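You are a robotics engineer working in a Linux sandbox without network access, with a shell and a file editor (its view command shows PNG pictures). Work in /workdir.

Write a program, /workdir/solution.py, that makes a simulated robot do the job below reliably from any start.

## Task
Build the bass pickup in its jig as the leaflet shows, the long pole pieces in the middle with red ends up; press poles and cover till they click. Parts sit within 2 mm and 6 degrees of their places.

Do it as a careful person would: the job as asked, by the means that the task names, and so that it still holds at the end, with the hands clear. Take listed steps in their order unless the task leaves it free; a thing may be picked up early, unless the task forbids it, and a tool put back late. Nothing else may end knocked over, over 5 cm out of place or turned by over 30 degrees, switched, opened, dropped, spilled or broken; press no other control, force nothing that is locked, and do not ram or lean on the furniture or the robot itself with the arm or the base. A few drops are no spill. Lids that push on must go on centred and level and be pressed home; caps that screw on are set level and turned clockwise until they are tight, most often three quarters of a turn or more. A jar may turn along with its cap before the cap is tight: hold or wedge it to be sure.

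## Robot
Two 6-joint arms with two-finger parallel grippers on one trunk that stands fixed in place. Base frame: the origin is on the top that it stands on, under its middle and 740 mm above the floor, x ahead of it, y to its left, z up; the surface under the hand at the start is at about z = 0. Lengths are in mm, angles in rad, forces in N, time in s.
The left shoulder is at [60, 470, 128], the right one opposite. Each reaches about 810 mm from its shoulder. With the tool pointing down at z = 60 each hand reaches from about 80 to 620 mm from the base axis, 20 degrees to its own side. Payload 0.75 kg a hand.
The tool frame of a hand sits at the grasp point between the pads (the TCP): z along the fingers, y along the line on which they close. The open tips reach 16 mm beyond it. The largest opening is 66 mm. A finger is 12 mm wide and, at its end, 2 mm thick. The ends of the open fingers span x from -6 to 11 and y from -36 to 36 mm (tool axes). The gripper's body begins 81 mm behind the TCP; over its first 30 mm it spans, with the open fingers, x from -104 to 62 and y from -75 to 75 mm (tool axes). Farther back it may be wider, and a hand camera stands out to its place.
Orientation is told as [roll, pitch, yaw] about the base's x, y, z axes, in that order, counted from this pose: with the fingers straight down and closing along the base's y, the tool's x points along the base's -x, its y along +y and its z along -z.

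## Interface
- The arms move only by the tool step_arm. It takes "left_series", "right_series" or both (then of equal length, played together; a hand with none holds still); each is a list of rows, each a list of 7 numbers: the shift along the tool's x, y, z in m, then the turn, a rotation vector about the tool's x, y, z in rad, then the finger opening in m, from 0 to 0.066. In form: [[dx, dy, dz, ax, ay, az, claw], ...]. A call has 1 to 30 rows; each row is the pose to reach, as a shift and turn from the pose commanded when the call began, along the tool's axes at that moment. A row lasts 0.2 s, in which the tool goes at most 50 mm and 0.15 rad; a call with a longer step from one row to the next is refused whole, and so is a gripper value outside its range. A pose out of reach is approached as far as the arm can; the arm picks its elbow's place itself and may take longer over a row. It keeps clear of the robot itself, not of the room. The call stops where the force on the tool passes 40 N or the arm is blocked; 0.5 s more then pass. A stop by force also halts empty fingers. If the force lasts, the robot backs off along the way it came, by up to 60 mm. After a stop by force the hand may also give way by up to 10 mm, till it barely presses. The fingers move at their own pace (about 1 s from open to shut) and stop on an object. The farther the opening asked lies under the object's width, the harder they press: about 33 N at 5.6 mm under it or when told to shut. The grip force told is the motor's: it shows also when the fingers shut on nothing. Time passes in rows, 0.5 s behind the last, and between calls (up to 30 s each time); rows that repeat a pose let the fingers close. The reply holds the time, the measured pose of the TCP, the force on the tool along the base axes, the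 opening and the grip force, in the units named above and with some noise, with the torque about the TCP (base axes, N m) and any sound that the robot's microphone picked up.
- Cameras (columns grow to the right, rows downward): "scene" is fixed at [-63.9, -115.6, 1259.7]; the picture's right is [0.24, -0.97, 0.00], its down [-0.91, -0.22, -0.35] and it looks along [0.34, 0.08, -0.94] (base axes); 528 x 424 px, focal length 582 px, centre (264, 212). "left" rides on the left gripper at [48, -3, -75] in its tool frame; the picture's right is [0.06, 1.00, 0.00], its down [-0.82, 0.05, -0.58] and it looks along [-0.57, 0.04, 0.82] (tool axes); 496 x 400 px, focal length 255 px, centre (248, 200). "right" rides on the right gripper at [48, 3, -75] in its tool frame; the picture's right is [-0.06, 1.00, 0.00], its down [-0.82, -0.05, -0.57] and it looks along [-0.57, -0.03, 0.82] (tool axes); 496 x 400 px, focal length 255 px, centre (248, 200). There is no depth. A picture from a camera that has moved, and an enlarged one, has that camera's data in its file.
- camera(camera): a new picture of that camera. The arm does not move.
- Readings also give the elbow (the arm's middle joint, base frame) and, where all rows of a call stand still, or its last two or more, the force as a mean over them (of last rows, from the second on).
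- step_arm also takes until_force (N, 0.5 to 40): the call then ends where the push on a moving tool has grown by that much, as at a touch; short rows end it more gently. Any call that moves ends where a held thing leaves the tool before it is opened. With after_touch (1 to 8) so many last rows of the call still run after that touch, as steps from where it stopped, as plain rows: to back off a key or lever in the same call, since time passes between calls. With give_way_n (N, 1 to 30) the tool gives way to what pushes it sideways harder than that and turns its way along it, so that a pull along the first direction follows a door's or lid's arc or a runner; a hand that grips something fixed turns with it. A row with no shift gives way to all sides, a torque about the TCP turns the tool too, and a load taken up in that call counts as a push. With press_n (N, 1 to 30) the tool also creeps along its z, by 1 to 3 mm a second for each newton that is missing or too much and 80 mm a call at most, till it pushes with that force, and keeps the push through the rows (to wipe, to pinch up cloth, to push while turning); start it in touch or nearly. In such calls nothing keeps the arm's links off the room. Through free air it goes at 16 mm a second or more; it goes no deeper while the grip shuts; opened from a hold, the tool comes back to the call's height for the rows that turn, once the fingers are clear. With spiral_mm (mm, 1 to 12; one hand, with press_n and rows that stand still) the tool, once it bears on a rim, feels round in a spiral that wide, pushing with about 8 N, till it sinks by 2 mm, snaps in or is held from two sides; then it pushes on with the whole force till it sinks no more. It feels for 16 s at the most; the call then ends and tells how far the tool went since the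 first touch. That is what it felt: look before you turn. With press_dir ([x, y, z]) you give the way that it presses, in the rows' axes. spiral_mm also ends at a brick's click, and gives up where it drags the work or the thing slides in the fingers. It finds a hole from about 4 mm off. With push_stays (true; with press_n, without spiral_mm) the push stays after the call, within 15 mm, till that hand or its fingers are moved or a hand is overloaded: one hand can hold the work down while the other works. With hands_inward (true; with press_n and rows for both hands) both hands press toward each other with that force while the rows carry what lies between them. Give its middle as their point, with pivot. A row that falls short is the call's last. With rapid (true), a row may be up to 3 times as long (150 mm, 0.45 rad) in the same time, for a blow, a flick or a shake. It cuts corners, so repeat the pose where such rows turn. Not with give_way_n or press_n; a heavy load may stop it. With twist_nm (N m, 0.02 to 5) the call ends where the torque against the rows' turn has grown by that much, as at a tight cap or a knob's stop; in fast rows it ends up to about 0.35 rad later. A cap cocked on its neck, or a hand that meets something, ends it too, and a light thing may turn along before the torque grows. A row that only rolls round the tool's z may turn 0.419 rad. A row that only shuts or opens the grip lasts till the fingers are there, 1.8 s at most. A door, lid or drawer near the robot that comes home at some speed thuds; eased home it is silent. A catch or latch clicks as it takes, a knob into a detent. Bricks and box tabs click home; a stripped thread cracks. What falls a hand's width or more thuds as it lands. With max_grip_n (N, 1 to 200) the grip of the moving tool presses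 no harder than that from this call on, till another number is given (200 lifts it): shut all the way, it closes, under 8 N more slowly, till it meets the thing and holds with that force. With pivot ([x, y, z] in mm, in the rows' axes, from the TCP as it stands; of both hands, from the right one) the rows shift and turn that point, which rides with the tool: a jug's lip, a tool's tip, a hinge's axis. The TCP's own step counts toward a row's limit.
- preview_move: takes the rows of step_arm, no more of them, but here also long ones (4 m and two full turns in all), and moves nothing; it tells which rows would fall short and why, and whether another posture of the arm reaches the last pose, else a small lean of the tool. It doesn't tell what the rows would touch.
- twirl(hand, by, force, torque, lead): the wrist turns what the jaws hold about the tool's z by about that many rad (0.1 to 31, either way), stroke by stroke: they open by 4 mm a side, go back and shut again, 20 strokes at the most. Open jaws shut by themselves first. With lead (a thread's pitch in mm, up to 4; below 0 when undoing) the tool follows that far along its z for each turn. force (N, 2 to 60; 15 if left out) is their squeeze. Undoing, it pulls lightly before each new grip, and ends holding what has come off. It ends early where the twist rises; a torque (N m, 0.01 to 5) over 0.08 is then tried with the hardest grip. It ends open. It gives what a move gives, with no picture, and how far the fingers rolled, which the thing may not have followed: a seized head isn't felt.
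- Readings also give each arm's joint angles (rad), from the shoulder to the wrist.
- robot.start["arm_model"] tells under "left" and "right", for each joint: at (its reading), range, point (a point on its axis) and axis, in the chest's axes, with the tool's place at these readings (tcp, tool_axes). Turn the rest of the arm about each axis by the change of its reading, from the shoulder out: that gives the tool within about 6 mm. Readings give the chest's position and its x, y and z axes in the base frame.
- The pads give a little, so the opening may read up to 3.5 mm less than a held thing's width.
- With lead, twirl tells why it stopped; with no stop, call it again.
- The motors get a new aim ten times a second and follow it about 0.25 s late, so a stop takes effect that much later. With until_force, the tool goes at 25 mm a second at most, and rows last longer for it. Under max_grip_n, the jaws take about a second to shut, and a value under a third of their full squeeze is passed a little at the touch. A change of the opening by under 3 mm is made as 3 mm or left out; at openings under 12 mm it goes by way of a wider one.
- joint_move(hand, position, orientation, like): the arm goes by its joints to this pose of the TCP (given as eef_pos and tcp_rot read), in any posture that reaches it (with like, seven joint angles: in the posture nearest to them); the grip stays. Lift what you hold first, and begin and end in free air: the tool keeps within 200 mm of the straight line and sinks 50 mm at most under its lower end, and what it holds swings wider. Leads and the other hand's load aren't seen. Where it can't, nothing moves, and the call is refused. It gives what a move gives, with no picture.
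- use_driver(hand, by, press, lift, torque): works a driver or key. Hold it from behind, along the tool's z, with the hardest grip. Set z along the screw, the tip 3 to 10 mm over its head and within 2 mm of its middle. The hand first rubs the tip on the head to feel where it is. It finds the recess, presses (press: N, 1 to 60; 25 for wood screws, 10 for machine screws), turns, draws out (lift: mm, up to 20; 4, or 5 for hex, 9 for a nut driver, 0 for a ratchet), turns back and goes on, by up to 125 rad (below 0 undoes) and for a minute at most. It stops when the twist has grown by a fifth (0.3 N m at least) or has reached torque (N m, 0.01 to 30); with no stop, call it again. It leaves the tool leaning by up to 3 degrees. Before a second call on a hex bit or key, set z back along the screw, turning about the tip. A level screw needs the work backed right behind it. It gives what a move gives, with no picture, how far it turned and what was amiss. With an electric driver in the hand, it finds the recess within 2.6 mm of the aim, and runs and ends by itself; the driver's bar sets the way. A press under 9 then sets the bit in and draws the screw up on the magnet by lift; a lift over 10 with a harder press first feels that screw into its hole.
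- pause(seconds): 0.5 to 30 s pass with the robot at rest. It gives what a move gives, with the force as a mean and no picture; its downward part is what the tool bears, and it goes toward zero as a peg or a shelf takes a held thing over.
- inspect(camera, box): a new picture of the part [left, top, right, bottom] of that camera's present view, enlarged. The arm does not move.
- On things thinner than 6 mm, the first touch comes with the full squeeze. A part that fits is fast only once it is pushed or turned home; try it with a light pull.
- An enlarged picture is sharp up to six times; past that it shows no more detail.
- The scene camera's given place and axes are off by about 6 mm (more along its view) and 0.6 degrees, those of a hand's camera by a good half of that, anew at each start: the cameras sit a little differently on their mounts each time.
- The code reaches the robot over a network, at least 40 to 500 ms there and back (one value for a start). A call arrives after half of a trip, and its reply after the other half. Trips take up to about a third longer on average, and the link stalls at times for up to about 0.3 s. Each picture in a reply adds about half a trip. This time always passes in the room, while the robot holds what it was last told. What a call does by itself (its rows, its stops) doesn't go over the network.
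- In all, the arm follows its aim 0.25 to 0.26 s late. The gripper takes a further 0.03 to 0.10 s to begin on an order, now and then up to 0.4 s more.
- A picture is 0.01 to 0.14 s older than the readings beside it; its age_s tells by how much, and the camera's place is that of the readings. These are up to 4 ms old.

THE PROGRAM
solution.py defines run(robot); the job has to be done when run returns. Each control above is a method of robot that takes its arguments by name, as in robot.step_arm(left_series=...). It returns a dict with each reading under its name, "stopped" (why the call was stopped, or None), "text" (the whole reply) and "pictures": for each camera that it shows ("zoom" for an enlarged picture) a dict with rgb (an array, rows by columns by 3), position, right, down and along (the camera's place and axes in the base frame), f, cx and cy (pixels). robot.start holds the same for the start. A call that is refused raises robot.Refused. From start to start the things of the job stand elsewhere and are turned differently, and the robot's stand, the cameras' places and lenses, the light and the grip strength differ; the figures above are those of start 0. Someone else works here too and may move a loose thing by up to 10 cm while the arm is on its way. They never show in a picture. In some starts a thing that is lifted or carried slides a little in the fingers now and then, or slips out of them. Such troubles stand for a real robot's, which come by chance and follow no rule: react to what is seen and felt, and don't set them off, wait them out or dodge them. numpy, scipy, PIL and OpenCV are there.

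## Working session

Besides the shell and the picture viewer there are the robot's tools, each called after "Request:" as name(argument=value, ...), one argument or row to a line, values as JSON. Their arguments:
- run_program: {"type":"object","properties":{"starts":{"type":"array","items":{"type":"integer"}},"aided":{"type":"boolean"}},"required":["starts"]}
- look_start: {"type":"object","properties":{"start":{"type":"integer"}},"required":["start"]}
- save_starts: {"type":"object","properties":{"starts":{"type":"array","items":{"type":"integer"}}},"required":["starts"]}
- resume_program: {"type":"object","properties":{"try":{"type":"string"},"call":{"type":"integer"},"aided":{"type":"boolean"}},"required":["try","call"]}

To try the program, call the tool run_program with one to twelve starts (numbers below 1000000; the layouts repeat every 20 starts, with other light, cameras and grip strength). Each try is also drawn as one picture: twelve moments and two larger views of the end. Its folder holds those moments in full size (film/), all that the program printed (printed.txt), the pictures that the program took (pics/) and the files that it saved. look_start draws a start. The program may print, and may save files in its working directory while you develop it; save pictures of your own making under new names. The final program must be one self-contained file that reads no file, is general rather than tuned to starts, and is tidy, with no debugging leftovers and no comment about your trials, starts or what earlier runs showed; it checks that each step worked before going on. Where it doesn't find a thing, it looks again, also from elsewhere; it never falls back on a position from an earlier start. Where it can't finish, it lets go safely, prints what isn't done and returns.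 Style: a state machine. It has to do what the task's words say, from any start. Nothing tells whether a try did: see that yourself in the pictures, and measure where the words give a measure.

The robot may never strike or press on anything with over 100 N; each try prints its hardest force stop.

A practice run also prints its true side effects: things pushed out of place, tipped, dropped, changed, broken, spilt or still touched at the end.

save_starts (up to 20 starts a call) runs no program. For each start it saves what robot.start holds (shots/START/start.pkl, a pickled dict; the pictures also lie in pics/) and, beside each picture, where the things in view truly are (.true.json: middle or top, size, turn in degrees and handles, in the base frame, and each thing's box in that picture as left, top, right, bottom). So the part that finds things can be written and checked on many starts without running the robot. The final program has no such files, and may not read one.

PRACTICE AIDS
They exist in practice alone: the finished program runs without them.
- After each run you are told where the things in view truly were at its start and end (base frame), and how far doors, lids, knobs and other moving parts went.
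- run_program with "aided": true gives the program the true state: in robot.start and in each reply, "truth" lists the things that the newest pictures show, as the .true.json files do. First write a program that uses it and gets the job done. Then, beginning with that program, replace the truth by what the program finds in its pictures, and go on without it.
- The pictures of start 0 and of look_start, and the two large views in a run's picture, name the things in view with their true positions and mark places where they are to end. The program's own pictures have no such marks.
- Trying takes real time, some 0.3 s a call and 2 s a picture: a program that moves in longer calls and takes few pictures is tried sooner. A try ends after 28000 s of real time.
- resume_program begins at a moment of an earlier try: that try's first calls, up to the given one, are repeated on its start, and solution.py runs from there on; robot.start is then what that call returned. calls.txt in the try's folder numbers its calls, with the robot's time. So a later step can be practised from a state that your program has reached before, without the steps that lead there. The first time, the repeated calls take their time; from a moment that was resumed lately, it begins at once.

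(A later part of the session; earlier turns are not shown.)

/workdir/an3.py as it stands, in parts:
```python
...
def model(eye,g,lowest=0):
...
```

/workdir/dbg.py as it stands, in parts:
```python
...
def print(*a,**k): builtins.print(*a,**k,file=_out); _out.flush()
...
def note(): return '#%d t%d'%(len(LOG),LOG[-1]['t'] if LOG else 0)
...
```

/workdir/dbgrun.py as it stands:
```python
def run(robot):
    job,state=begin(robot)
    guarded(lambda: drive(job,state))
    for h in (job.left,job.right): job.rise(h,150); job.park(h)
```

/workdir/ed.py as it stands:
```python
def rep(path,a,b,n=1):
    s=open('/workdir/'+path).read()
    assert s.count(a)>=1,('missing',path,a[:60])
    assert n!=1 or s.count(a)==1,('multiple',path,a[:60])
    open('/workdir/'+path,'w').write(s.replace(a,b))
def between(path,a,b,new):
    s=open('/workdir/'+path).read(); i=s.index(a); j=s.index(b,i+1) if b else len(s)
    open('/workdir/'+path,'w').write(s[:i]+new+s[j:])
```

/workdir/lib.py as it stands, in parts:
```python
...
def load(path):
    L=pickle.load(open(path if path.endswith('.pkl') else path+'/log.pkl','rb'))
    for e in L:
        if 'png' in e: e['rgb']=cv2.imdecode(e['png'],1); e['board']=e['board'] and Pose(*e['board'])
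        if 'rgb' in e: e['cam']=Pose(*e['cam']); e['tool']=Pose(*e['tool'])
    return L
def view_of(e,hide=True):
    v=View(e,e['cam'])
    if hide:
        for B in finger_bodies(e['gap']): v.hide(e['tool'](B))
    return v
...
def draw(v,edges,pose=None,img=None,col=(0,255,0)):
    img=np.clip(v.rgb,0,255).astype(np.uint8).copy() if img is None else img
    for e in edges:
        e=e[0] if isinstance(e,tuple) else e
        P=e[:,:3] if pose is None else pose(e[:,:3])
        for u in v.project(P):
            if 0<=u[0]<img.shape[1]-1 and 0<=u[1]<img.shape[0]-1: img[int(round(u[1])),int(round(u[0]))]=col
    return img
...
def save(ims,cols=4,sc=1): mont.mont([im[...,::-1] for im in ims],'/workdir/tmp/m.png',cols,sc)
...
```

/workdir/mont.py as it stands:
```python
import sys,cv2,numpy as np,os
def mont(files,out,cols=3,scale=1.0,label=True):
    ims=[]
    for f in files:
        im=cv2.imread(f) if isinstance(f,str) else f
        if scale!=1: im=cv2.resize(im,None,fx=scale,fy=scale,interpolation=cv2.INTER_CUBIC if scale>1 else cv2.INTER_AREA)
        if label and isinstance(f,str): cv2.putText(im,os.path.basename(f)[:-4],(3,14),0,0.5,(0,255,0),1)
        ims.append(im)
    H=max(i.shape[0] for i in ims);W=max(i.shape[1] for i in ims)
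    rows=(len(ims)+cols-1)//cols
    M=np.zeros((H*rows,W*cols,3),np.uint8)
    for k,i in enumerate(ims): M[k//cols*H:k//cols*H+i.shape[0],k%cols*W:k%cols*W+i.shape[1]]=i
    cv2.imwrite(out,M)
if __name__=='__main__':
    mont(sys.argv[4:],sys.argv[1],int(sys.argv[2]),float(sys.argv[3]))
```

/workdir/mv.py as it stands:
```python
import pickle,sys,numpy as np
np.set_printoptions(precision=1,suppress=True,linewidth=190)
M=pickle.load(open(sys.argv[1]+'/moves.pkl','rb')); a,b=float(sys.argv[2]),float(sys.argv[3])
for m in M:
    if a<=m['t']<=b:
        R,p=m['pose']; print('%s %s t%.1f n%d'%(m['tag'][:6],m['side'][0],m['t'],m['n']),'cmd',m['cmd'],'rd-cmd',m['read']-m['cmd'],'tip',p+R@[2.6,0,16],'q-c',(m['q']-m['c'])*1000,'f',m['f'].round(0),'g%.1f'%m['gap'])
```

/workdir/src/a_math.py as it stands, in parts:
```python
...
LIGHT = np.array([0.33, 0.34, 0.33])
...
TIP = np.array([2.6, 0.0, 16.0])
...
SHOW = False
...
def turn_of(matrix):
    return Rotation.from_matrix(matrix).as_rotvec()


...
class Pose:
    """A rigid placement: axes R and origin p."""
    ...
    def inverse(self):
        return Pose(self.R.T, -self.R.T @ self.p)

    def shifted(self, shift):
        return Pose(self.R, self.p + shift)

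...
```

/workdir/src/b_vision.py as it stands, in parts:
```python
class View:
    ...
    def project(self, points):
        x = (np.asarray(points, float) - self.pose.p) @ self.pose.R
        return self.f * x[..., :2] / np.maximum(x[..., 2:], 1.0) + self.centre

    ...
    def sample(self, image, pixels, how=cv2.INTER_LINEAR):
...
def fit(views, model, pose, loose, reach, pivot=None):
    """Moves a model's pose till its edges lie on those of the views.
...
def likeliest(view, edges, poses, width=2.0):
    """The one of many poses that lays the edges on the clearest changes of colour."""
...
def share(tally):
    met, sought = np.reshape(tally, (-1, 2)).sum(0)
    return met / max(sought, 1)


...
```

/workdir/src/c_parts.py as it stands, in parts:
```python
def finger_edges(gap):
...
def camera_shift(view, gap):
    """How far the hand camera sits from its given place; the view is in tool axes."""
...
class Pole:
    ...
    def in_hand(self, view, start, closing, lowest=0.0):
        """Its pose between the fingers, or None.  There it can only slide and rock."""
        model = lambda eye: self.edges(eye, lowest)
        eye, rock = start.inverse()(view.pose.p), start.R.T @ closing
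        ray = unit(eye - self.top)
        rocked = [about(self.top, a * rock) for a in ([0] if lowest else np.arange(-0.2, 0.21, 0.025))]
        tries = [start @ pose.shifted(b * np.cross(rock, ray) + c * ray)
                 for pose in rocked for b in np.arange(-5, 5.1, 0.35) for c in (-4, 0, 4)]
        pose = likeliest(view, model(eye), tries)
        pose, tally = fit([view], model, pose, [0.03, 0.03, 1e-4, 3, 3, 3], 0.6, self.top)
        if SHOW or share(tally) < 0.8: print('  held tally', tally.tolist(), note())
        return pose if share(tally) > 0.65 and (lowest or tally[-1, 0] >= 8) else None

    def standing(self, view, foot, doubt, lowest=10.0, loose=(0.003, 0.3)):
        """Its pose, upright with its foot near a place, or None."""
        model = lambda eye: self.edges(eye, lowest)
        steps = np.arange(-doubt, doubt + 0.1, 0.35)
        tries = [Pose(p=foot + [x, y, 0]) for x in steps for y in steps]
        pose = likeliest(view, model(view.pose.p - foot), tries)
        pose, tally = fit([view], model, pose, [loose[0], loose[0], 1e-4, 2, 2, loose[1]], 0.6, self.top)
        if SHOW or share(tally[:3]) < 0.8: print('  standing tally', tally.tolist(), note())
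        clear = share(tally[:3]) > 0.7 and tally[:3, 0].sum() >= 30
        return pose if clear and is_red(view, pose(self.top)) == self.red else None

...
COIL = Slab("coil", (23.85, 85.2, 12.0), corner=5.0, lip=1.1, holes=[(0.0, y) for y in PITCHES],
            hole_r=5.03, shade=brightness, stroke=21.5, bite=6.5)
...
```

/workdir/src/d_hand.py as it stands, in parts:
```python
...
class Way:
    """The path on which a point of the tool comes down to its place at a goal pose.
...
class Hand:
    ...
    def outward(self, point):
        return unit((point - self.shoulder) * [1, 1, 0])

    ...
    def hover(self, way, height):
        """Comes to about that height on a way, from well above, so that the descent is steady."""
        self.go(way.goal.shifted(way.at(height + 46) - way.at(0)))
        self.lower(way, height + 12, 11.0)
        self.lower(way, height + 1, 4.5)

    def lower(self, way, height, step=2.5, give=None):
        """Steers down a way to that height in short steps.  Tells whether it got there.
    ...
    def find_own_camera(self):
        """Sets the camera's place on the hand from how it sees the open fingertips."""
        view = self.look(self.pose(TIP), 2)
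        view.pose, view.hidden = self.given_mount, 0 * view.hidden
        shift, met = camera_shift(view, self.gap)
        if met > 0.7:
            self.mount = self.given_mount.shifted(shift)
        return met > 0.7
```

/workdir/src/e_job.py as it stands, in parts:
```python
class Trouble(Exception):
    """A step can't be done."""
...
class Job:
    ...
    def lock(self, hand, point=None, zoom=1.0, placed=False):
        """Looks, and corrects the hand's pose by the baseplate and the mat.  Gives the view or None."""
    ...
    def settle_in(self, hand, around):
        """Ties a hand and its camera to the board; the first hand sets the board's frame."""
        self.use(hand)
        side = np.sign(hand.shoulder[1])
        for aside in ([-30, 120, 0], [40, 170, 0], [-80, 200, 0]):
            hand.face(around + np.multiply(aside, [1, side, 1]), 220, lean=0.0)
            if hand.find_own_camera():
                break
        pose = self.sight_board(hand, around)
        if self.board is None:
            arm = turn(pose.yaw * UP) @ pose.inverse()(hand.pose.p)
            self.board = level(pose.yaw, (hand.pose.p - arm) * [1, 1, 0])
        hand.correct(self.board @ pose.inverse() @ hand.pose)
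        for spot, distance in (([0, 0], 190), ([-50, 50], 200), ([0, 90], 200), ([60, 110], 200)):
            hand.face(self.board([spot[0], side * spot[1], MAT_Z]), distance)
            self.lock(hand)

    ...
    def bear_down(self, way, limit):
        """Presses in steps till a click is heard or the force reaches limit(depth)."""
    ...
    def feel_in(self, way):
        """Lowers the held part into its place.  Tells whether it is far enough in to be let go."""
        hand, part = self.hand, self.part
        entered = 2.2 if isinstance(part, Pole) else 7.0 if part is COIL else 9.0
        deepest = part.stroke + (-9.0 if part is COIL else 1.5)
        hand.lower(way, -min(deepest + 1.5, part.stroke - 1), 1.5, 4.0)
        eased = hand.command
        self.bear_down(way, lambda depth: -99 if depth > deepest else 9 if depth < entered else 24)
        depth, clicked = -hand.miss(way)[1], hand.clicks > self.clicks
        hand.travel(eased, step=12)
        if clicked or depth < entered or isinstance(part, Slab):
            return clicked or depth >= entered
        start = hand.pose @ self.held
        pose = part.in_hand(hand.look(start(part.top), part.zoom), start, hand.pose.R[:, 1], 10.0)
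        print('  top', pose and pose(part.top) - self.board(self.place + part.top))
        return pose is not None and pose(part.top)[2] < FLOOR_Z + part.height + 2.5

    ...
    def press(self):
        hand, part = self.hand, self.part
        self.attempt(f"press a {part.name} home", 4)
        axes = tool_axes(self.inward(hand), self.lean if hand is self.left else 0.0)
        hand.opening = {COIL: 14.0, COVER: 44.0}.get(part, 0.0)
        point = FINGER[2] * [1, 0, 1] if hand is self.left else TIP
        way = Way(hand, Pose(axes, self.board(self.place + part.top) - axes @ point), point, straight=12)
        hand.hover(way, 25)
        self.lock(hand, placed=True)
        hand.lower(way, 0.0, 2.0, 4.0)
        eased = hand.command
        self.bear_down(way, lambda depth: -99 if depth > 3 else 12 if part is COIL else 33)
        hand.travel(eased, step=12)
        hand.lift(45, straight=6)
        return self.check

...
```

View /workdir/start0/pics/000_scene.png

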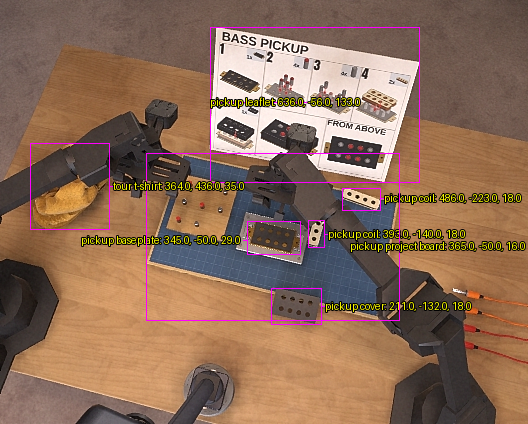

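```bash
cd /workdir && python3 - <<'P'
from ed import *
between('src/c_parts.py','def camera_shift(view, gap):','def paint_plate','''def camera_error(view, gap):
    """What moves the hand camera from its given to its true place; the view is in tool axes."""
    edge = finger_edges(gap)
    light = np.log(view.soft @ LIGHT + 10).astype(np.float32)
    steps = np.meshgrid(np.arange(-12, 12.1, 0.6), np.arange(-12, 12.1, 0.6), np.arange(-14, 14.1, 1.4))
    shifts = np.stack(steps, -1).reshape(-1, 1, 3) @ view.pose.R.T
    outer, inner = (view.sample(light, view.project(edge[::4, :3] + s * edge[::4, 6:] + shifts))
                    for s in (0.7, -0.7))
    shift = shifts[np.argmax(np.clip(outer - inner, -0.3, 0.3).mean(1)), 0]
    pose, tally = fit([view], lambda eye: [(edge, LIGHT)], Pose(p=shift), [0.008] * 3 + [5] * 3, 1.0, TIP)
    return pose.inverse(), share(tally)


''')
P
cat > t6.py <<'P'
from lib import *
import sys
ims=[]
for d in sorted(glob.glob('runs/0[12]*_start*')):
    if int(d[5:8])<16: continue
    L=load(d)
    out=[]
    for i,e in enumerate(L[:14]):
        if 480<e['f']<540 and e['gap']>60 and e['tag'] in('locate',''):
            v=view_of(e,False); v.pose=e['tool'].inverse()@e['cam']
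            P,met=camera_error(v,e['gap']); out.append('%d %s %s %s %.2f'%(i,e['side'][0],P(TIP)-TIP,(1000*turn_of(P.R)).round(),met))
            if met<.8: ims.append(draw(v,[finger_edges(e['gap'])],P.inverse()))
    print(d[5:],' | '.join(out))
if ims: save(ims[:8],4,0.8)
P
python3 t6.py; python3 mv.py runs/021_start0 44 64
```

```text
016_start0 0 r [-0.81  1.72  0.69] [ 2.  6. -2.] 1.00 | 8 l [0.19 4.61 0.07] [-6. -1.  2.] 1.00
016_start10 0 r [-2.84 -0.33 -2.37] [7. 3. 4.] 1.00 | 8 l [ 0.91 -2.95 -3.3 ] [ 2.  1. -8.] 0.98
016_start12 0 r [0.5  0.34 2.19] [7. 3. 4.] 0.98 | 8 l [ 3.97  1.2  -3.51] [-8. -1.  1.] 1.00
016_start14 0 r [-2.77 -1.41  0.89] [-2.  2.  6.] 0.98
016_start17 0 r [-2.78 -0.69  2.65] [2. 3. 8.] 1.00 | 8 l [ 1.75 -1.09 -2.19] [-6.  2.  2.] 1.00
016_start18 0 r [-0.48 -4.45 -3.06] [ 9. -2.  0.] 0.99
016_start2 0 r [ 2.29 -2.21  1.  ] [ 6.  1. -1.] 1.00 | 8 l [ 2.9  -2.7  -4.28] [-1.  5. -2.] 1.00
016_start5 0 r [-0.32  3.12 -4.38] [3. 2. 3.] 0.97
017_start10 0 r [-2.84 -0.34 -2.37] [7. 3. 4.] 1.00 | 6 l [ 0.89 -2.92 -3.29] [ 4. -1. -7.] 0.93 | 7 l [ 0.86 -2.96 -3.27] [ 1. -1. -8.] 0.96 | 8 l [ 0.9  -2.93 -3.29] [ 2. -0. -7.] 1.00
017_start14 0 r [-2.77 -1.41  0.89] [-2.  2.  6.] 0.98 | 6 l [ 3.23  0.04 -1.36] [-5.  5. -3.] 0.90
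017_start17 0 r [-2.78 -0.69  2.65] [2. 3. 8.] 1.00 | 6 l [ 1.75 -1.08 -2.19] [-4.  2.  3.] 0.99
017_start18 0 r [-0.48 -4.44 -3.06] [ 9. -2.  0.] 0.98 | 6 l [-0.02  4.59 -2.43] [-1. -0. -3.] 1.00
017_start2 0 r [ 2.29 -2.21  1.  ] [ 6.  1. -1.] 1.00 | 6 l [ 2.91 -2.69 -4.27] [ 0.  5. -2.] 1.00
017_start5 0 r [-0.32  3.11 -4.38] [3. 2. 3.] 0.97 | 6 l [ 0.79  0.47 -2.98] [-8.  4. -1.] 1.00
018_start0 0 r [-0.8   1.72  0.69] [ 2.  6. -2.] 1.00 | 6 l [0.2  4.6  0.05] [-6. -1.  1.] 1.00
018_start10 0 r [-2.84 -0.33 -2.37] [7. 3. 4.] 1.00 | 6 l [ 0.9  -2.93 -3.3 ] [ 3. -1. -7.] 0.93
018_start3 0 r [-0.99  3.09  6.01] [2. 4. 1.] 0.92 | 6 l [-1.8   0.38  4.51] [-2.  3.  2.] 0.97
019_start0 0 r [-0.81  1.72  0.69] [ 2.  6. -2.] 1.00 | 6 l [0.19 4.61 0.05] [-6. -1.  1.] 1.00
019_start10 0 r [-2.83 -0.34 -2.37] [7. 3. 4.] 1.00 | 6 l [ 0.9  -2.92 -3.3 ] [ 3. -1. -7.] 0.92
020_start0 0 r [-0.81  1.72  0.69] [ 2.  6. -2.] 1.00 | 6 l [0.2  4.61 0.06] [-6. -1.  2.] 1.00
020_start10 0 r [-2.84 -0.33 -2.37] [7. 3. 4.] 1.00 | 6 l [ 0.91 -2.93 -3.31] [ 3. -0. -7.] 0.93
021_start0 0 r [-0.8   1.72  0.69] [ 2.  6. -2.] 1.00 | 6 l [0.2  4.62 0.06] [-5.  0.  2.] 1.00
021_start10 0 r [-2.84 -0.34 -2.37] [7. 3. 4.] 1.00 | 6 l [ 0.89 -2.92 -3.28] [ 4. -1. -7.] 0.92 | 7 l [ 0.86 -2.96 -3.25] [ 1. -2. -8.] 0.96 | 8 l [ 0.9  -2.93 -3.29] [ 2. -0. -7.] 1.00
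take l t44.7 n1 cmd [384.3 121.9  69.5] rd-cmd [0.2 0.5 5.3] tip [385.5 114.8  61.7] q-c [ -0.1 -10.9  -2.3  -5.5   7.2   5.7] f [ 1. -0.  4.] g25.9
take l t45.6 n1 cmd [383.6 121.8  66.1] rd-cmd [0.4 1.6 5.1] tip [385.  115.9  58. ] q-c [ -1.  -11.5  -1.9 -10.3   9.3  11.9] f [ 2. -2.  5.] g25.9
take l t46.8 n1 cmd [383.4 121.3  62.6] rd-cmd [0.2 1.7 5.2] tip [384.7 115.5  54.6] q-c [ -0.7 -12.7  -0.3 -10.9   8.1  14.4] f [ 2. -1.  5.] g25.9
take l t47.7 n1 cmd [383.  120.7  59.1] rd-cmd [0.4 0.9 6.5] tip [384.6 114.1  52.4] q-c [ -0.2 -13.6  -3.2 -10.3  10.3  13.7] f [ 3. -1.  6.] g25.9
take l t48.6 n1 cmd [382.3 121.   55.6] rd-cmd [0.7 0.9 6.8] tip [384.2 114.4  49.2] q-c [ -0.8 -13.3  -5.  -10.2  12.6  13.6] f [ 3. -2.  5.] g25.9
take l t49.5 n1 cmd [381.5 121.4  52.1] rd-cmd [0.6 1.2 6.5] tip [383.3 115.1  45.4] q-c [ -0.6 -13.4  -4.3 -12.6  13.   15.2] f [ 2. -1.  5.] g25.9
take l t50.4 n1 cmd [380.7 121.4  48.6] rd-cmd [0.8 1.2 6.1] tip [382.8 115.1  41.4] q-c [ -0.8 -12.4  -4.4 -12.5  12.2  14.8] f [ 1. -1.  6.] g25.9
take l t51.3 n1 cmd [379.8 121.7  45.1] rd-cmd [0.3 1.  5.4] tip [381.5 115.2  37.2] q-c [  0.2 -12.1  -2.2 -12.    9.5  14.9] f [ 3. -1.  5.] g25.9
take l t52.2 n1 cmd [379.1 122.1  41.6] rd-cmd [0.5 1.  6.4] tip [381.  115.7  34.7] q-c [ -0.3 -13.3  -4.3 -12.9  13.3  14.2] f [ 3. -1.  6.] g25.9
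take l t53.1 n1 cmd [378.4 122.4  38.1] rd-cmd [0.5 0.7 6.5] tip [380.4 115.6  31.3] q-c [ -0.4 -13.6  -3.7 -10.5  12.   12.4] f [ 1. -2.  5.] g25.9
take l t54.0 n1 cmd [377.7 122.9  34.6] rd-cmd [0.5 0.8 6.7] tip [379.7 116.3  27.9] q-c [  0.2 -14.1  -4.2 -14.3  13.   17.9] f [ 3. -2.  5.] g25.9
take l t54.9 n1 cmd [377.1 123.   31.9] rd-cmd [0.4 1.3 6.7] tip [379.1 116.9  25.2] q-c [ -1.1 -15.6  -1.1 -11.   11.   13.9] f [ 2. -1.  5.] g25.9
take l t56.4 n2 cmd [377.1 123.   31.9] rd-cmd [0.  1.  5.1] tip [378.7 116.5  23.6] q-c [ -2.  -11.6  -0.8  -3.3  10.6  -0.2] f [ 1. -1.  5.] g8.0
take l t57.3 n1 cmd [381.1 120.6  49.7] rd-cmd [ -4.1   3.8 -12.6] tip [378.5 116.9  23.7] q-c [-0.6 22.1  5.8 -3.6  8.9  0.9] f [ 2. -2. -7.] g8.0
take l t58.2 n1 cmd [381.2 120.3  52.7] rd-cmd [ -4.3   4.  -14.6] tip [378.3 116.8  24.7] q-c [-0.3 25.7  7.3 -3.2  6.2  1.3] f [ 0. -1. -8.] g8.0
take l t59.1 n1 cmd [381.4 120.2  55.7] rd-cmd [ -4.3   4.3 -14.7] tip [378.5 117.   27.7] q-c [-1.3 25.2  8.3 -2.2  6.7 -2.4] f [-0.  1. -8.] g8.0
take l t60.0 n1 cmd [381.5 119.9  58.7] rd-cmd [ -4.7   4.8 -14.3] tip [378.1 117.2  31.1] q-c [-1.1 22.5 10.8 -3.9  6.8 -1.8] f [-1.  1. -8.] g8.0
take l t61.2 n1 cmd [381.8 119.5  61.7] rd-cmd [ -4.1   4.6 -14.5] tip [379.  116.6  33.9] q-c [-1.6 24.1  8.9 -3.8  7.3 -2.3] f [-2.  1. -8.] g8.0
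take l t62.1 n1 cmd [381.5 119.5  64.7] rd-cmd [ -3.8   4.5 -14.8] tip [378.9 116.4  36.6] q-c [-1.9 25.1  8.3 -3.4  6.9 -3. ] f [-0.  1. -7.] g8.0
take l t63.6 n4 cmd [381.3 119.6 109.7] rd-cmd [ -2.4   3.3 -13.9] tip [379.4 115.   82.8] q-c [-1.6 24.6  5.3 -4.2  9.3  1.2] f [-1.  1. -7.] g8.0
```

```bash
cd /workdir && python3 - <<'P'
from ed import *
between('src/d_hand.py','        shift, met = camera_shift',None,'''        error, met = camera_error(view, self.gap)
        if met > 0.75:
            self.mount = error @ self.given_mount
        return met > 0.75
''')
rep('src/e_job.py','''            if hand.find_own_camera():
                break
''','''            if hand.find_own_camera():
                break
        else:
            raise Trouble(f"the {hand.side} camera doesn't show its fingers")
''')
between('src/c_parts.py','        tries = [start @ pose.shifted(b * np.cross(rock, ray) + c * ray)','    def standing','''        best, met = None, 0.0
        for depth in (0, -4, 4):
            tries = [start @ pose.shifted(b * np.cross(rock, ray) + c * rock + depth * ray)
                     for pose in rocked for b in np.arange(-5, 5.1, 0.35) for c in (-0.7, 0, 0.7)]
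            pose = likeliest(view, model(eye), tries)
            pose, tally = fit([view], model, pose, [0.03, 0.03, 1e-4, 3, 3, 3], 0.6, self.top)
            if SHOW or share(tally) < 0.8: print('  held tally', depth, tally.tolist(), note())
            if share(tally) > met and (share(tally[:2]) > 0.7 if lowest else tally[-1, 0] >= 8):
                best, met = pose, share(tally)
            if met > 0.85:
                break
        return best if met > 0.65 else None

''')
rep('src/e_job.py','''        deepest = part.stroke + (-9.0 if part is COIL else 1.5)
        hand.lower(way, -min(deepest + 1.5, part.stroke - 1), 1.5, 4.0)
        eased = hand.command
        self.bear_down(way, lambda depth: -99 if depth > deepest else 9 if depth < entered else 24)
''','''        deepest = part.stroke + (-9.0 if part is COIL else 0.8)
        hand.lower(way, -min(deepest + 1.5, part.stroke - 1), 1.5, 4.0)
        eased = hand.command
        self.bear_down(way, lambda depth: -99 if depth > deepest else 9 if depth < entered else 14)
''')
rep('src/e_job.py','''        way = Way(hand, Pose(axes, self.board(self.place + part.top) - axes @ point), point, straight=12)
        hand.hover(way, 25)
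        self.lock(hand, placed=True)
        hand.lower(way, 0.0, 2.0, 4.0)
''','''        spot = self.board(self.place + part.top) + 0.7 * hand.outward(self.board.p)
        way = Way(hand, Pose(axes, spot - axes @ point), point)
        hand.hover(way, 22)
        self.lock(hand, placed=True)
        hand.lower(way, 2.0, 2.5)
''')
P
./build.sh dbg.py dbgrun.py
```

```text
(no output)
```

Request:
run_program(
  starts=[0,10,3],
)

```text
start 0: the program ran to its end; ended at 594 s after 650 calls; force stops 0; side effects: pickup pole is still touched; picture: runs/022_start0/film.png
truly, at the start (base frame, mm): pickup coil middle [393.0, -140.0, 18.0], turned -3.0 degrees; pickup coil middle [486.0, -223.0, 18.0], turned -98.0 degrees; short pole piece middle [380.0, 165.0, 23.0], turned -90.0 degrees; long pole piece middle [425.0, 165.0, 25.0], turned -90.0 degrees; long pole piece middle [335.0, 165.0, 25.0], turned -90.0 degrees; short pole piece middle [380.0, 81.0, 23.0], turned -90.0 degrees; short pole piece middle [425.0, 81.0, 23.0], turned -90.0 degrees; long pole piece middle [380.0, 123.0, 25.0], turned -90.0 degrees; long pole piece middle [425.0, 123.0, 25.0], turned -90.0 degrees; short pole piece middle [335.0, 123.0, 23.0], turned -90.0 degrees; pickup cover middle [211.0, -132.0, 18.0], turned -89.0 degrees; pickup baseplate middle [345.0, -50.0, 29.0], turned -90.0 degrees; pickup project board middle [365.0, -50.0, 16.0], turned -90.0 degrees; pickup leaflet middle [636.0, -56.0, 133.0], turned -88.0 degrees; tour t-shirt middle [364.0, 436.0, 35.0], its own corners (two of the hem, then the upper outer ends) [[388.0, 376.0, 1.0], [341.0, 427.0, 1.0], [375.0, 542.0, 1.0], [403.0, 460.0, 1.0]], the middle of its top edge [386.0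, 452.0, 77.0], 17% lying open
truly, at the end (base frame, mm): pickup coil middle [392.0, -139.0, 18.0], turned -3.0 degrees; pickup coil middle [485.0, -222.0, 18.0], turned -98.0 degrees; long pole piece middle [331.0, -39.0, 41.0], turned -81.0 degrees; long pole piece middle [331.0, -58.0, 41.0], turned -89.0 degrees; long pole piece middle [356.0, -58.0, 41.0], turned -90.0 degrees; long pole piece middle [356.0, -39.0, 41.0], turned -81.0 degrees; short pole piece middle [293.0, 335.0, 220.0], turned -23.0 degrees; pickup cover middle [209.0, -131.0, 18.0], turned -90.0 degrees; tour t-shirt middle [364.0, 436.0, 35.0], its own corners (two of the hem, then the upper outer ends) [[388.0, 376.0, 1.0], [341.0, 427.0, 1.0], [375.0, 542.0, 1.0], [403.0, 460.0, 1.0]], the middle of its top edge [386.0, 452.0, 77.0], 17% lying open; orange patch plug middle [292.0, -489.0, 7.0], turned 172.0 degrees; red patch plug middle [253.0, -489.0, 7.0], turned 8.0 degrees; orange patch plug middle [328.0, -489.0, 7.0], turned 11.0 degrees; red patch plug middle [217.0, -489.0, 7.0], turned 155.0 degrees; pickup baseplate middle [344.0, -49.0, 29.0], turned -90.0 degrees; orange patch lead middle [310.0, -600.0, 3.0]; red patch lead middle [235.0, -600.0, 3.0]

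start 10: the program ran to its end; ended at 426 s after 534 calls; force stops 0; side effects: pickup pole is still touched; picture: runs/022_start10/film.png
truly, at the start (base frame, mm): pickup coil middle [487.0, -133.0, 18.0], turned 127.0 degrees; pickup coil middle [468.0, 90.0, 18.0], turned 100.0 degrees; short pole piece middle [380.0, 165.0, 23.0], turned -90.0 degrees; long pole piece middle [425.0, 165.0, 25.0], turned -90.0 degrees; long pole piece middle [335.0, 165.0, 25.0], turned -90.0 degrees; short pole piece middle [380.0, 81.0, 23.0], turned -90.0 degrees; short pole piece middle [425.0, 81.0, 23.0], turned -90.0 degrees; long pole piece middle [380.0, 123.0, 25.0], turned -90.0 degrees; long pole piece middle [425.0, 123.0, 25.0], turned -90.0 degrees; short pole piece middle [335.0, 123.0, 23.0], turned -90.0 degrees; pickup cover middle [228.0, -174.0, 22.0], turned -169.0 degrees; pickup baseplate middle [345.0, -50.0, 29.0], turned -90.0 degrees; pickup project board middle [365.0, -50.0, 16.0], turned -90.0 degrees; pickup leaflet middle [635.0, -50.0, 133.0], turned -90.0 degrees; tour t-shirt middle [364.0, 436.0, 35.0], its own corners (two of the hem, then the upper outer ends) [[388.0, 376.0, 1.0], [341.0, 427.0, 1.0], [375.0, 542.0, 1.0], [403.0, 460.0, 1.0]], the middle of its top edge [386.0, 452.0, 77.0], 17% lying open; orange patch plug middle [328.0, -489.0, 7.0], turned 11.0 degrees
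truly, at the end (base frame, mm): pickup coil middle [486.0, -132.0, 18.0], turned 127.0 degrees; pickup coil middle [467.0, 92.0, 18.0], turned 100.0 degrees; short pole piece middle [250.0, 358.0, 187.0], turned -31.0 degrees; long pole piece middle [331.0, -38.0, 41.0], turned -90.0 degrees; long pole piece middle [331.0, -57.0, 41.0], turned -90.0 degrees; long pole piece middle [356.0, -57.0, 41.0], turned -88.0 degrees; long pole piece middle [356.0, -38.0, 41.0], turned -57.0 degrees; pickup cover middle [227.0, -172.0, 22.0], turned -169.0 degrees; orange patch plug middle [292.0, -489.0, 7.0], turned 172.0 degrees; orange patch plug middle [328.0, -489.0, 7.0], turned 11.0 degrees; red patch plug middle [253.0, -489.0, 7.0], turned 8.0 degrees; red patch plug middle [217.0, -489.0, 7.0], turned 155.0 degrees; pickup baseplate middle [343.0, -48.0, 29.0], turned -90.0 degrees; orange patch lead middle [310.0, -600.0, 3.0]; red patch lead middle [235.0, -600.0, 3.0]; pickup project board middle [364.0, -48.0, 16.0], turned -90.0 degrees

start 3: the program ran to its end; ended at 493 s after 450 calls; force stops 0; side effects: pickup pole is still touched; picture: runs/022_start3/film.png
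truly, at the start (base frame, mm): pickup coil middle [424.0, -179.0, 18.0], turned -121.0 degrees; pickup coil middle [429.0, -33.0, 18.0], turned 65.0 degrees; short pole piece middle [380.0, 165.0, 23.0], turned -90.0 degrees; long pole piece middle [425.0, 165.0, 25.0], turned -90.0 degrees; long pole piece middle [335.0, 165.0, 25.0], turned -90.0 degrees; short pole piece middle [380.0, 81.0, 23.0], turned -90.0 degrees; short pole piece middle [425.0, 81.0, 23.0], turned -90.0 degrees; long pole piece middle [380.0, 123.0, 25.0], turned -90.0 degrees; long pole piece middle [425.0, 123.0, 25.0], turned -90.0 degrees; short pole piece middle [335.0, 123.0, 23.0], turned -90.0 degrees; pickup cover middle [214.0, -196.0, 20.0], turned -143.0 degrees; pickup baseplate middle [345.0, -50.0, 29.0], turned -90.0 degrees; pickup project board middle [365.0, -50.0, 16.0], turned -90.0 degrees; tour t-shirt middle [364.0, 436.0, 35.0], its own corners (two of the hem, then the upper outer ends) [[388.0, 376.0, 1.0], [341.0, 427.0, 1.0], [375.0, 542.0, 1.0], [403.0, 460.0, 1.0]], the middle of its top edge [386.0, 452.0, 77.0], 17% lying open; pickup leaflet middle [625.0, -38.0, 133.0], turned -88.0 degrees; orange patch plug middle [328.0, -489.0, 7.0], turned 11.0 degrees
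truly, at the end (base frame, mm): pickup coil middle [423.0, -177.0, 18.0], turned -121.0 degrees; pickup coil middle [428.0, -31.0, 18.0], turned 65.0 degrees; short pole piece middle [288.0, 350.0, 194.0], turned -26.0 degrees; long pole piece middle [355.0, -39.0, 41.0], turned -91.0 degrees; long pole piece middle [330.0, -58.0, 41.0], turned -90.0 degrees; short pole piece middle [379.0, 83.0, 23.0], turned -90.0 degrees; short pole piece middle [424.0, 83.0, 23.0], turned -90.0 degrees; long pole piece middle [355.0, -58.0, 41.0], turned -106.0 degrees; long pole piece middle [330.0, -39.0, 41.0], turned -90.0 degrees; short pole piece middle [334.0, 125.0, 23.0], turned -90.0 degrees; pickup cover middle [213.0, -194.0, 20.0], turned -143.0 degrees; tour t-shirt middle [364.0, 436.0, 35.0], its own corners (two of the hem, then the upper outer ends) [[388.0, 376.0, 1.0], [341.0, 427.0, 1.0], [375.0, 542.0, 1.0], [403.0, 460.0, 1.0]], the middle of its top edge [386.0, 452.0, 77.0], 17% lying open; orange patch plug middle [292.0, -489.0, 7.0], turned 172.0 degrees; red patch plug middle [253.0, -489.0, 7.0], turned 8.0 degrees; orange patch plug middle [328.0, -489.0, 7.0], turned 11.0 degrees; pickup baseplate middle [343.0, -49.0, 29.0], turned -90.0 degrees
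```

```bash
cd /workdir; for s in 0 10 3; do echo == $s; cut -c1-210 runs/022_start$s/dbg.txt; done
```

```text
== 0
PART 0 long pole #12 t32
 hold left cost 6.4 lean 0.42 [ 0.   0.  13.5] at [ 34.99 173.02  12.05] tilt 0.1
 grasp [0.07 0.48 0.  ] 0.1 #15 t45
 hover [ 2.85 -2.07  0.  ] 23.7 askew 0.032 #18 t68
 aim [ 0.14 -0.55] 2.8 askew 0.008 2.6/2 4.1/5 4.0/0 4.0/3 4.2/12 4.4/6 5.7/12 CLICK [-0.95  1.56] [ 10.3 -13.4  12.2] #20 t73
 placed [-0.07  0.76  0.41] tilt 0.2 #22 t100
PART 1 long pole #22 t100
 hold left cost 6.6 lean 0.42 [ 0.   0.  13.5] at [ -9.66 214.76  12.03] tilt 0.1
 grasp [ 0.84 -0.58  0.  ] -0.1 #25 t112
 hover [ 1.8 -1.3  0. ] 26.5 askew 0.026 #28 t134
 aim [-0.05 -0.08] 2.4 askew 0.005 2.8/1 3.1/3 3.9/2 4.1/4 5.2/11 CLICK [-0.24  0.34] [  7.1 -13.3  10.6] #30 t142
 placed [0.17 0.89 0.54] tilt 0.6 #32 t167
PART 2 long pole #32 t167
 hold left cost 7.1 lean 0.42 [ 0.   0.  13.5] at [ 79.98 172.99  11.95] tilt 0.1
 grasp [-0.15 -0.27  0.  ] 0.9 #35 t180
 hover [ 0.13 -1.32  0.  ] 26.7 askew 0.025 #38 t208
 aim [-0.55 -0.01] 0.6 askew 0.011 3.2/2 4.6/5 4.6/3 4.6/4 5.2/6 5.8/11 silent [0.11 2.18] [-1.   0.1 11.2] #40 t210
  held tally 0 [[2, 20], [3, 16], [11, 19], [0, 2], [0, 0]] #41 t233
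  held tally -4 [[20, 20], [0, 16], [16, 16], [0, 0], [0, 0]] #41 t233
  held tally 4 [[4, 20], [16, 16], [14, 14], [0, 0], [0, 0]] #41 t233
  top None
 MISS #41 t233
  slid [-2.78  0.12  0.6 ] -7.2 #42 t237
 hover [ 1.68 -1.35  0.  ] 29.4 askew 0.018 #44 t241
 aim [1.31 0.35] 1.0 askew 0.003  MISS #46 t249
 hover [ 0.34 -0.99  0.  ] 28.8 askew 0.017 #49 t267
 aim [-0.02 -0.13] 2.4 askew 0.015 4.3/-0 4.3/-1 4.6/3 4.3/6 5.3/10 silent [0.02 1.38] [ 12.9 -15.4  10.4] #51 t273
  top [-0.17  3.5   1.98]
 placed [-0.26  0.78  0.73] tilt 0.4 #54 t299
-1.9/-0 -0.4/1 -0.1/3 -0.1/7 0.7/8 CLICK [-0.84  0.47] [ 6.8 -9.8  8.1] #55 t305
 placed [ 0.37  0.26 -0.29] tilt 0.6 #57 t327
PART 3 long pole #57 t327
 hold left cost 7.0 lean 0.42 [ 0.   0.  13.5] at [ 80.1  214.58  11.97] tilt 0.1
 grasp [-0.1   0.11  0.  ] -1.0 #60 t341
 hover [-0.06 -1.19  0.  ] 26.0 askew 0.019 #63 t366
 aim [-0.21  0.2 ] 2.7 askew 0.002 -1.1/2 -0.6/-0 0.6/5 0.7/8 0.7/11 silent [-1.46  0.7 ] [ 7.4 -9.7 11.1] #65 t370
 MISS #65 t370
 hover [ 0.15 -0.67  0.  ] 23.4 askew 0.011 #68 t393
 aim [0.57 0.06] 2.3 askew 0.006 0.4/0 2.6/0 2.5/2 3.3/3 3.9/7 4.0/8 4.3/12 4.6/14 silent [-0.16  1.76] [ 5.3 -8.4 14.1] #70 t396
  held tally 0 [[20, 20], [0, 16], [16, 16], [0, 0], [0, 0]] #71 t413
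  held tally -4 [[20, 20], [0, 16], [17, 17], [0, 0], [0, 0]] #71 t413
  held tally 4 [[4, 20], [16, 16], [14, 14], [0, 0], [0, 0]] #71 t413
  top None
 MISS #71 t413
  slid [-2.99  0.08  0.56] -8.0 #72 t418
 hover [ 1.65 -2.3   0.  ] 27.6 askew 0.008 #74 t423
 aim [-0.15  1.09] 2.5 askew 0.009  MISS #76 t429
 hover [-0.09 -1.81  0.  ] 27.4 askew 0.007 #79 t442
 aim [0.22 0.69] 2.8 askew 0.006 2.2/1 2.7/4 4.2/9 4.2/4 4.2/12 4.3/14 silent [0.28 0.86] [  7.3 -11.1  14.3] #81 t450
  top [-0.29  0.7   1.31]
 placed [-0.    0.19  1.16] tilt 0.7 #84 t474
-0.9/2 -0.5/8 -0.3/7 -0.2/10 0.6/13 CLICK [-0.2   0.54] [ 10.1 -15.1  13. ] #85 t480
 placed [0.16 0.32 0.19] tilt 0.8 #87 t504
PART 4 short pole #87 t504
 hold left cost 6.0 lean 0.42 [ 0.   0.  13.5] at [ -9.71 172.94  12.1 ] tilt 0.0
 grasp [-0.43  0.35  0.  ] -0.8 #90 t517
  slid [0.55 0.06 0.71] -0.1 #91 t533
 hover [-0.3  -0.15  0.  ] 28.0 askew 0.007 #93 t541
 aim [-1.03 -0.43] 1.8 askew 0.003  MISS #95 t547
 hover [ 2.04 -0.17  0.  ] 28.2 askew 0.013 #98 t561
 aim [-0.24  0.25] 2.2 askew 0.003 0.9/2 3.5/-2 3.3/3 3.5/3 4.5/4 5.2/7 silent [-0.26  3.61] [-6.1 11.7  7.1] #100 t567
  held tally 0 [[18, 20], [0, 16], [15, 16], [0, 0], [0, 0]] #101 t584
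  held tally -4 [[20, 20], [0, 16], [15, 16], [0, 0], [0, 0]] #101 t584
  held tally 4 [[16, 20], [0, 16], [15, 15], [0, 0], [0, 0]] #101 t584
  top None
 MISS #101 t584
  slid [-3.79  0.02  0.29] -11.2 #102 t587
TROUBLE the part is lost ['let_go'] #102 t587
== 10
PART 0 long pole #12 t30
 hold left cost 5.4 lean 0.40 [ 0.   0.  13.5] at [ 35.21 172.92  12.14] tilt 0.1
 grasp [-0.07 -0.5   0.  ] -0.2 #15 t43
 hover [ 1.79 -0.81  0.  ] 23.3 askew 0.033 #18 t64
 aim [-0.25  0.14] 2.0 askew 0.007 0.8/1 3.4/-3 4.1/4 4.3/4 4.4/10 4.5/8 4.5/12 6.1/12 CLICK [-1.15  2.43] [  9.8 -15.7  12. ] #20 t67
 placed [-0.15  0.47  0.37] tilt 0.5 #22 t90
PART 1 long pole #22 t90
 hold left cost 5.8 lean 0.40 [ 0.   0.  13.5] at [ -9.68 214.66  12.08] tilt 0.0
 grasp [-0.41 -0.39  0.  ] 0.1 #25 t104
 hover [ 2.24 -0.09  0.  ] 20.2 askew 0.019 #28 t126
 aim [-0.4   0.31] 2.1 askew 0.013 3.2/1 4.3/3 CLICK [-0.01  0.26] [  9.6 -14.9   3.2] #30 t127
 placed [0.01 1.12 0.25] tilt 0.8 #32 t146
PART 2 long pole #32 t146
 hold left cost 6.5 lean 0.40 [ 0.   0.  13.5] at [ 80.05 173.    11.97] tilt 0.0
 grasp [0.11 0.3  0.  ] 0.0 #35 t162
 hover [ 0.37 -1.09  0.  ] 26.1 askew 0.024 #38 t186
 aim [-0.86  0.31] 2.1 askew 0.013  MISS #40 t188
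 hover [ 2.09 -0.64  0.  ] 28.5 askew 0.014 #43 t199
 aim [-0.35 -0.18] 1.3 askew 0.014 0.7/0 1.5/1 1.6/3 1.7/3 2.3/11 5.1/6 5.8/7 silent [-0.32  3.59] [-3.3  3.4  7.4] #45 t201
  held tally 0 [[20, 20], [0, 16], [20, 20], [0, 0], [0, 0]] #46 t217
  held tally -4 [[20, 20], [0, 16], [20, 20], [0, 0], [0, 0]] #46 t217
  held tally 4 [[3, 20], [3, 16], [2, 21], [0, 0], [0, 0]] #46 t217
  top None
 MISS #46 t217
  slid [-4.91  0.19  0.57] -14.3 #47 t221
 fix left [ 0.41 -3.07  3.76] #48 t225
 hover [ 3.1  -5.33  0.  ] 28.4 askew 0.028 #49 t225
 hover [ 1.48 -0.12  0.  ] 23.4 askew 0.019 #51 t228
 aim [0.23 0.02] 2.5 askew 0.013 3.3/1 3.7/5 3.7/4 3.9/-1 4.0/7 5.6/12 CLICK [-0.3   0.27] [ 12.7 -18.9  12.1] #53 t232
 placed [-0.45  0.66 -0.68] tilt 0.6 #55 t255
PART 3 long pole #55 t255
 no fix [[21, 61], [15, 15], [157, 167], [151, 154]] #56 t258
 no fix [[21, 61], [15, 15], [156, 165], [152, 165]] #56 t258
 hold left cost 6.8 lean 0.40 [ 0.   0.  13.5] at [ 80.64 215.03  11.92] tilt 0.1
 grasp [-0.18 -0.21  0.  ] -0.1 #59 t268
 hover [-0.3   0.71  0.  ] 29.0 askew 0.014 #62 t294
 aim [-0.76 -0.07] 2.0 askew 0.011 3.4/7 3.8/8 CLICK [ 0.08 -1.02] [ 2.1 -4.9  8.4] #64 t299
 placed [-0.09  0.91  0.56] tilt 0.7 #66 t322
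PART 4 short pole #66 t322
 hold left cost 5.7 lean 0.40 [ 0.   0.  13.5] at [ 35.24 214.78  12.1 ] tilt 0.0
 grasp [-0.12 -0.3   0.  ] 0.4 #69 t335
  slid [ 0.71 -0.04  0.45] 1.4 #70 t351
 hover [ 2.45 -1.32  0.  ] 25.5 askew 0.024 #72 t356
 aim [-0.13 -0.1 ] 3.0 askew 0.007 -0.3/-1 0.0/-0 2.0/2 2.7/2 3.7/5 4.1/6 silent [-0.49  3.57] [-7.8 10.4  5.8] #74 t357
  held tally 0 [[17, 17], [0, 16], [13, 16], [0, 0], [0, 0]] #75 t372
  held tally -4 [[2, 20], [9, 16], [8, 17], [0, 0], [0, 0]] #75 t372
  held tally 4 [[10, 17], [15, 16], [9, 14], [0, 0], [0, 0]] #75 t372
  top [-0.16  8.65  6.13]
 MISS #75 t372
  slid [-3.16  0.1   0.98] -9.1 #76 t376
 hover [-3.26  4.24  0.  ] 63.8 askew 0.042 #78 t380
 hover [-5.54  8.05  0.  ] 81.1 askew 0.063 #80 t383
 no fix [[35, 58], [1, 24], [135, 179], [0, 203]] #81 t386
 fix left [-0.77  1.34 -6.84] #81 t386
 hover [-6.68 12.54  0.  ] 82.2 askew 0.054 #82 t386
 hover [-6.28 11.2   0.  ] 89.6 askew 0.070 #84 t388
 hover [-6.48 12.25  0.  ] 89.6 askew 0.070 #86 t390
 fix left [-0.51  0.46 -3.5 ] #87 t392
 hover [-5.76 12.72  0.  ] 81.5 askew 0.047 #88 t392
 hover [-6.24 11.88  0.  ] 88.8 askew 0.064 #90 t395
 fix left [ 0.77 -1.37  4.67] #91 t397
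 hover [-6.75 11.3   0.  ] 95.5 askew 0.083 #92 t397
 fix left [ 0.73 -0.92  2.9 ] #93 t399
 hover [-6.33 11.24  0.  ] 95.7 askew 0.083 #94 t399
 hover [-6.62 11.87  0.  ] 90.9 askew 0.073 #96 t401
 hover [-6.68 11.88  0.  ] 90.2 askew 0.072 #98 t403
 fix left [-0.7   1.05 -3.7 ] #99 t405
 hover [-6.19 12.47  0.  ] 84.8 askew 0.057 #100 t405
 fix left [ 0.56 -0.85  3.36] #101 t408
 hover [-5.97 11.28  0.  ] 94.4 askew 0.083 #102 t408
 hover [-6.53 11.92  0.  ] 86.8 askew 0.063 #104 t410
 hover [-5.92 13.27  0.  ] 83.1 askew 0.049 #106 t412
 hover [-5.75 12.19  0.  ] 90.1 askew 0.071 #108 t414
 hover [-6.76 11.74  0.  ] 93.3 askew 0.078 #110 t416
 hover [-6.9  11.84  0.  ] 92.1 askew 0.073 #112 t419
 hover [-6.08 11.1   0.  ] 91.6 askew 0.078 #114 t421
TROUBLE too many tries to carry a short pole ['carry'] #114 t421
== 3
PART 0 long pole #12 t36
 hold left cost 5.9 lean 0.40 [ 0.   0.  13.5] at [ 35.1  172.98  12.06] tilt 0.1
 grasp [ 0.21 -0.51  0.  ] 0.2 #15 t51
  held tally 0 [[20, 20], [16, 16], [15, 15], [17, 17], [5, 24]] #16 t72
  held tally -4 [[12, 18], [5, 16], [0, 17], [21, 31], [8, 24]] #16 t72
  held tally 4 [[20, 20], [16, 16], [15, 15], [17, 17], [5, 24]] #16 t72
  held tally -4 [[10, 19], [4, 16], [0, 16], [25, 30], [6, 24]] #17 t72
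 hover [ 0.6  -0.36  0.  ] 25.6 askew 0.021 #19 t79
 aim [-0.32 -0.3 ] 1.8 askew 0.004 1.1/-0 2.9/-1 4.3/6 4.8/0 CLICK [-0.67  0.46] [ 1.  -1.1  0.5] #21 t86
 placed [-0.05  0.58  0.29] tilt 0.1 #23 t112
PART 1 long pole #23 t112
 hold left cost 6.1 lean 0.40 [ 0.   0.  13.5] at [ -9.6  214.82  12.03] tilt 0.1
 grasp [-1.    0.08  0.  ] 0.1 #26 t128
 hover [ 1.64 -1.34  0.  ] 27.3 askew 0.031 #29 t153
 aim [-0.23  0.02] 3.0 askew 0.005 3.2/2 3.8/4 3.9/6 3.8/9 5.0/12 CLICK [-0.4 -0.2] [  8.5 -14.3  12.2] #31 t160
 placed [0.05 0.97 0.88] tilt 0.7 #33 t190
PART 2 long pole #33 t190
 hold left cost 6.3 lean 0.40 [ 0.   0.  13.5] at [ 80.01 214.76  12.01] tilt 0.1
 grasp [-0.22 -0.04  0.  ] 0.6 #36 t208
 hover [-0.7  -0.85  0.  ] 21.8 askew 0.026 #39 t237
 aim [-0.23  0.38] 2.0 askew 0.016 1.5/0 2.7/3 3.2/3 3.9/2 5.1/5 5.1/10 5.5/15 silent [-0.46  2.63] [  6.8 -11.3  15.4] #41 t240
  held tally 0 [[20, 20], [0, 16], [17, 17], [0, 0], [0, 0]] #42 t263
  held tally -4 [[20, 20], [0, 16], [17, 17], [0, 0], [0, 0]] #42 t263
  held tally 4 [[3, 20], [16, 16], [14, 15], [0, 0], [0, 0]] #42 t263
  top None
 MISS #42 t263
  slid [-3.78  0.07  0.61] -9.7 #43 t268
 hover [ 0.06 -0.73  0.  ] 28.0 askew 0.015 #45 t276
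 aim [0.32 0.16] 0.7 askew 0.006 3.7/0 3.7/-1 4.0/1 4.2/7 5.2/11 CLICK [-0.48  0.93] [ 13.6 -21.7  10.8] #47 t282
 placed [-0.08  0.35  0.11] tilt 1.0 #49 t309
PART 3 long pole #49 t309
 hold left cost 6.5 lean 0.40 [ 0.   0.  13.5] at [ 80.04 173.06  11.96] tilt 0.0
 grasp [0.86 0.04 0.  ] -0.5 #52 t323
  held tally 0 [[20, 20], [14, 16], [15, 15], [14, 15], [8, 24]] #53 t349
  held tally -4 [[20, 20], [14, 16], [15, 15], [14, 15], [8, 24]] #53 t349
  held tally 4 [[20, 20], [14, 16], [15, 15], [14, 17], [4, 24]] #53 t349
 hover [-0.8  0.2  0. ] 28.6 askew 0.032 #55 t358
 aim [ 0.88 -0.18] 2.6 askew 0.008 1.5/2 2.9/3 4.3/5 CLICK [-0.64  0.19] [  7.2 -14.3   5.4] #57 t361
 placed [0.06 0.91 0.82] tilt 0.7 #59 t389
PART 4 short pole #59 t389
 hold left cost 6.0 lean 0.40 [ 0.   0.  13.5] at [ 35.17 214.83  12.05] tilt 0.0
 grasp [-0.69  0.23  0.  ] -0.6 #62 t405
  slid [0.19 0.14 0.66] -0.0 #63 t425
 hover [ 2.88 -2.54  0.  ] 27.7 askew 0.041 #65 t430
 aim [-0.25  0.22] 1.4 askew 0.010 0.7/-2 1.9/3 2.1/0 2.4/4 3.8/4 4.8/12 5.1/15 silent [-0.16  3.16] [  8.1 -11.4  14.8] #67 t438
  held tally 0 [[20, 20], [0, 16], [13, 15], [0, 0], [0, 0]] #68 t458
  held tally -4 [[20, 20], [0, 16], [13, 17], [0, 0], [0, 0]] #68 t458
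  top [-0.19  6.53  5.7 ]
 MISS #68 t458
  slid [-3.05  0.06  0.64] -8.8 #69 t463
 hover [ 3.96 -3.4   0.  ] 6.9 askew 0.032 #71 t470
 hover [ 0.63 -1.87  0.  ] 25.7 askew 0.008 #73 t479
 aim [ 1.69 -0.47] 2.3 askew 0.035  MISS #75 t481
TROUBLE the part is lost ['let_go'] #76 t486
```

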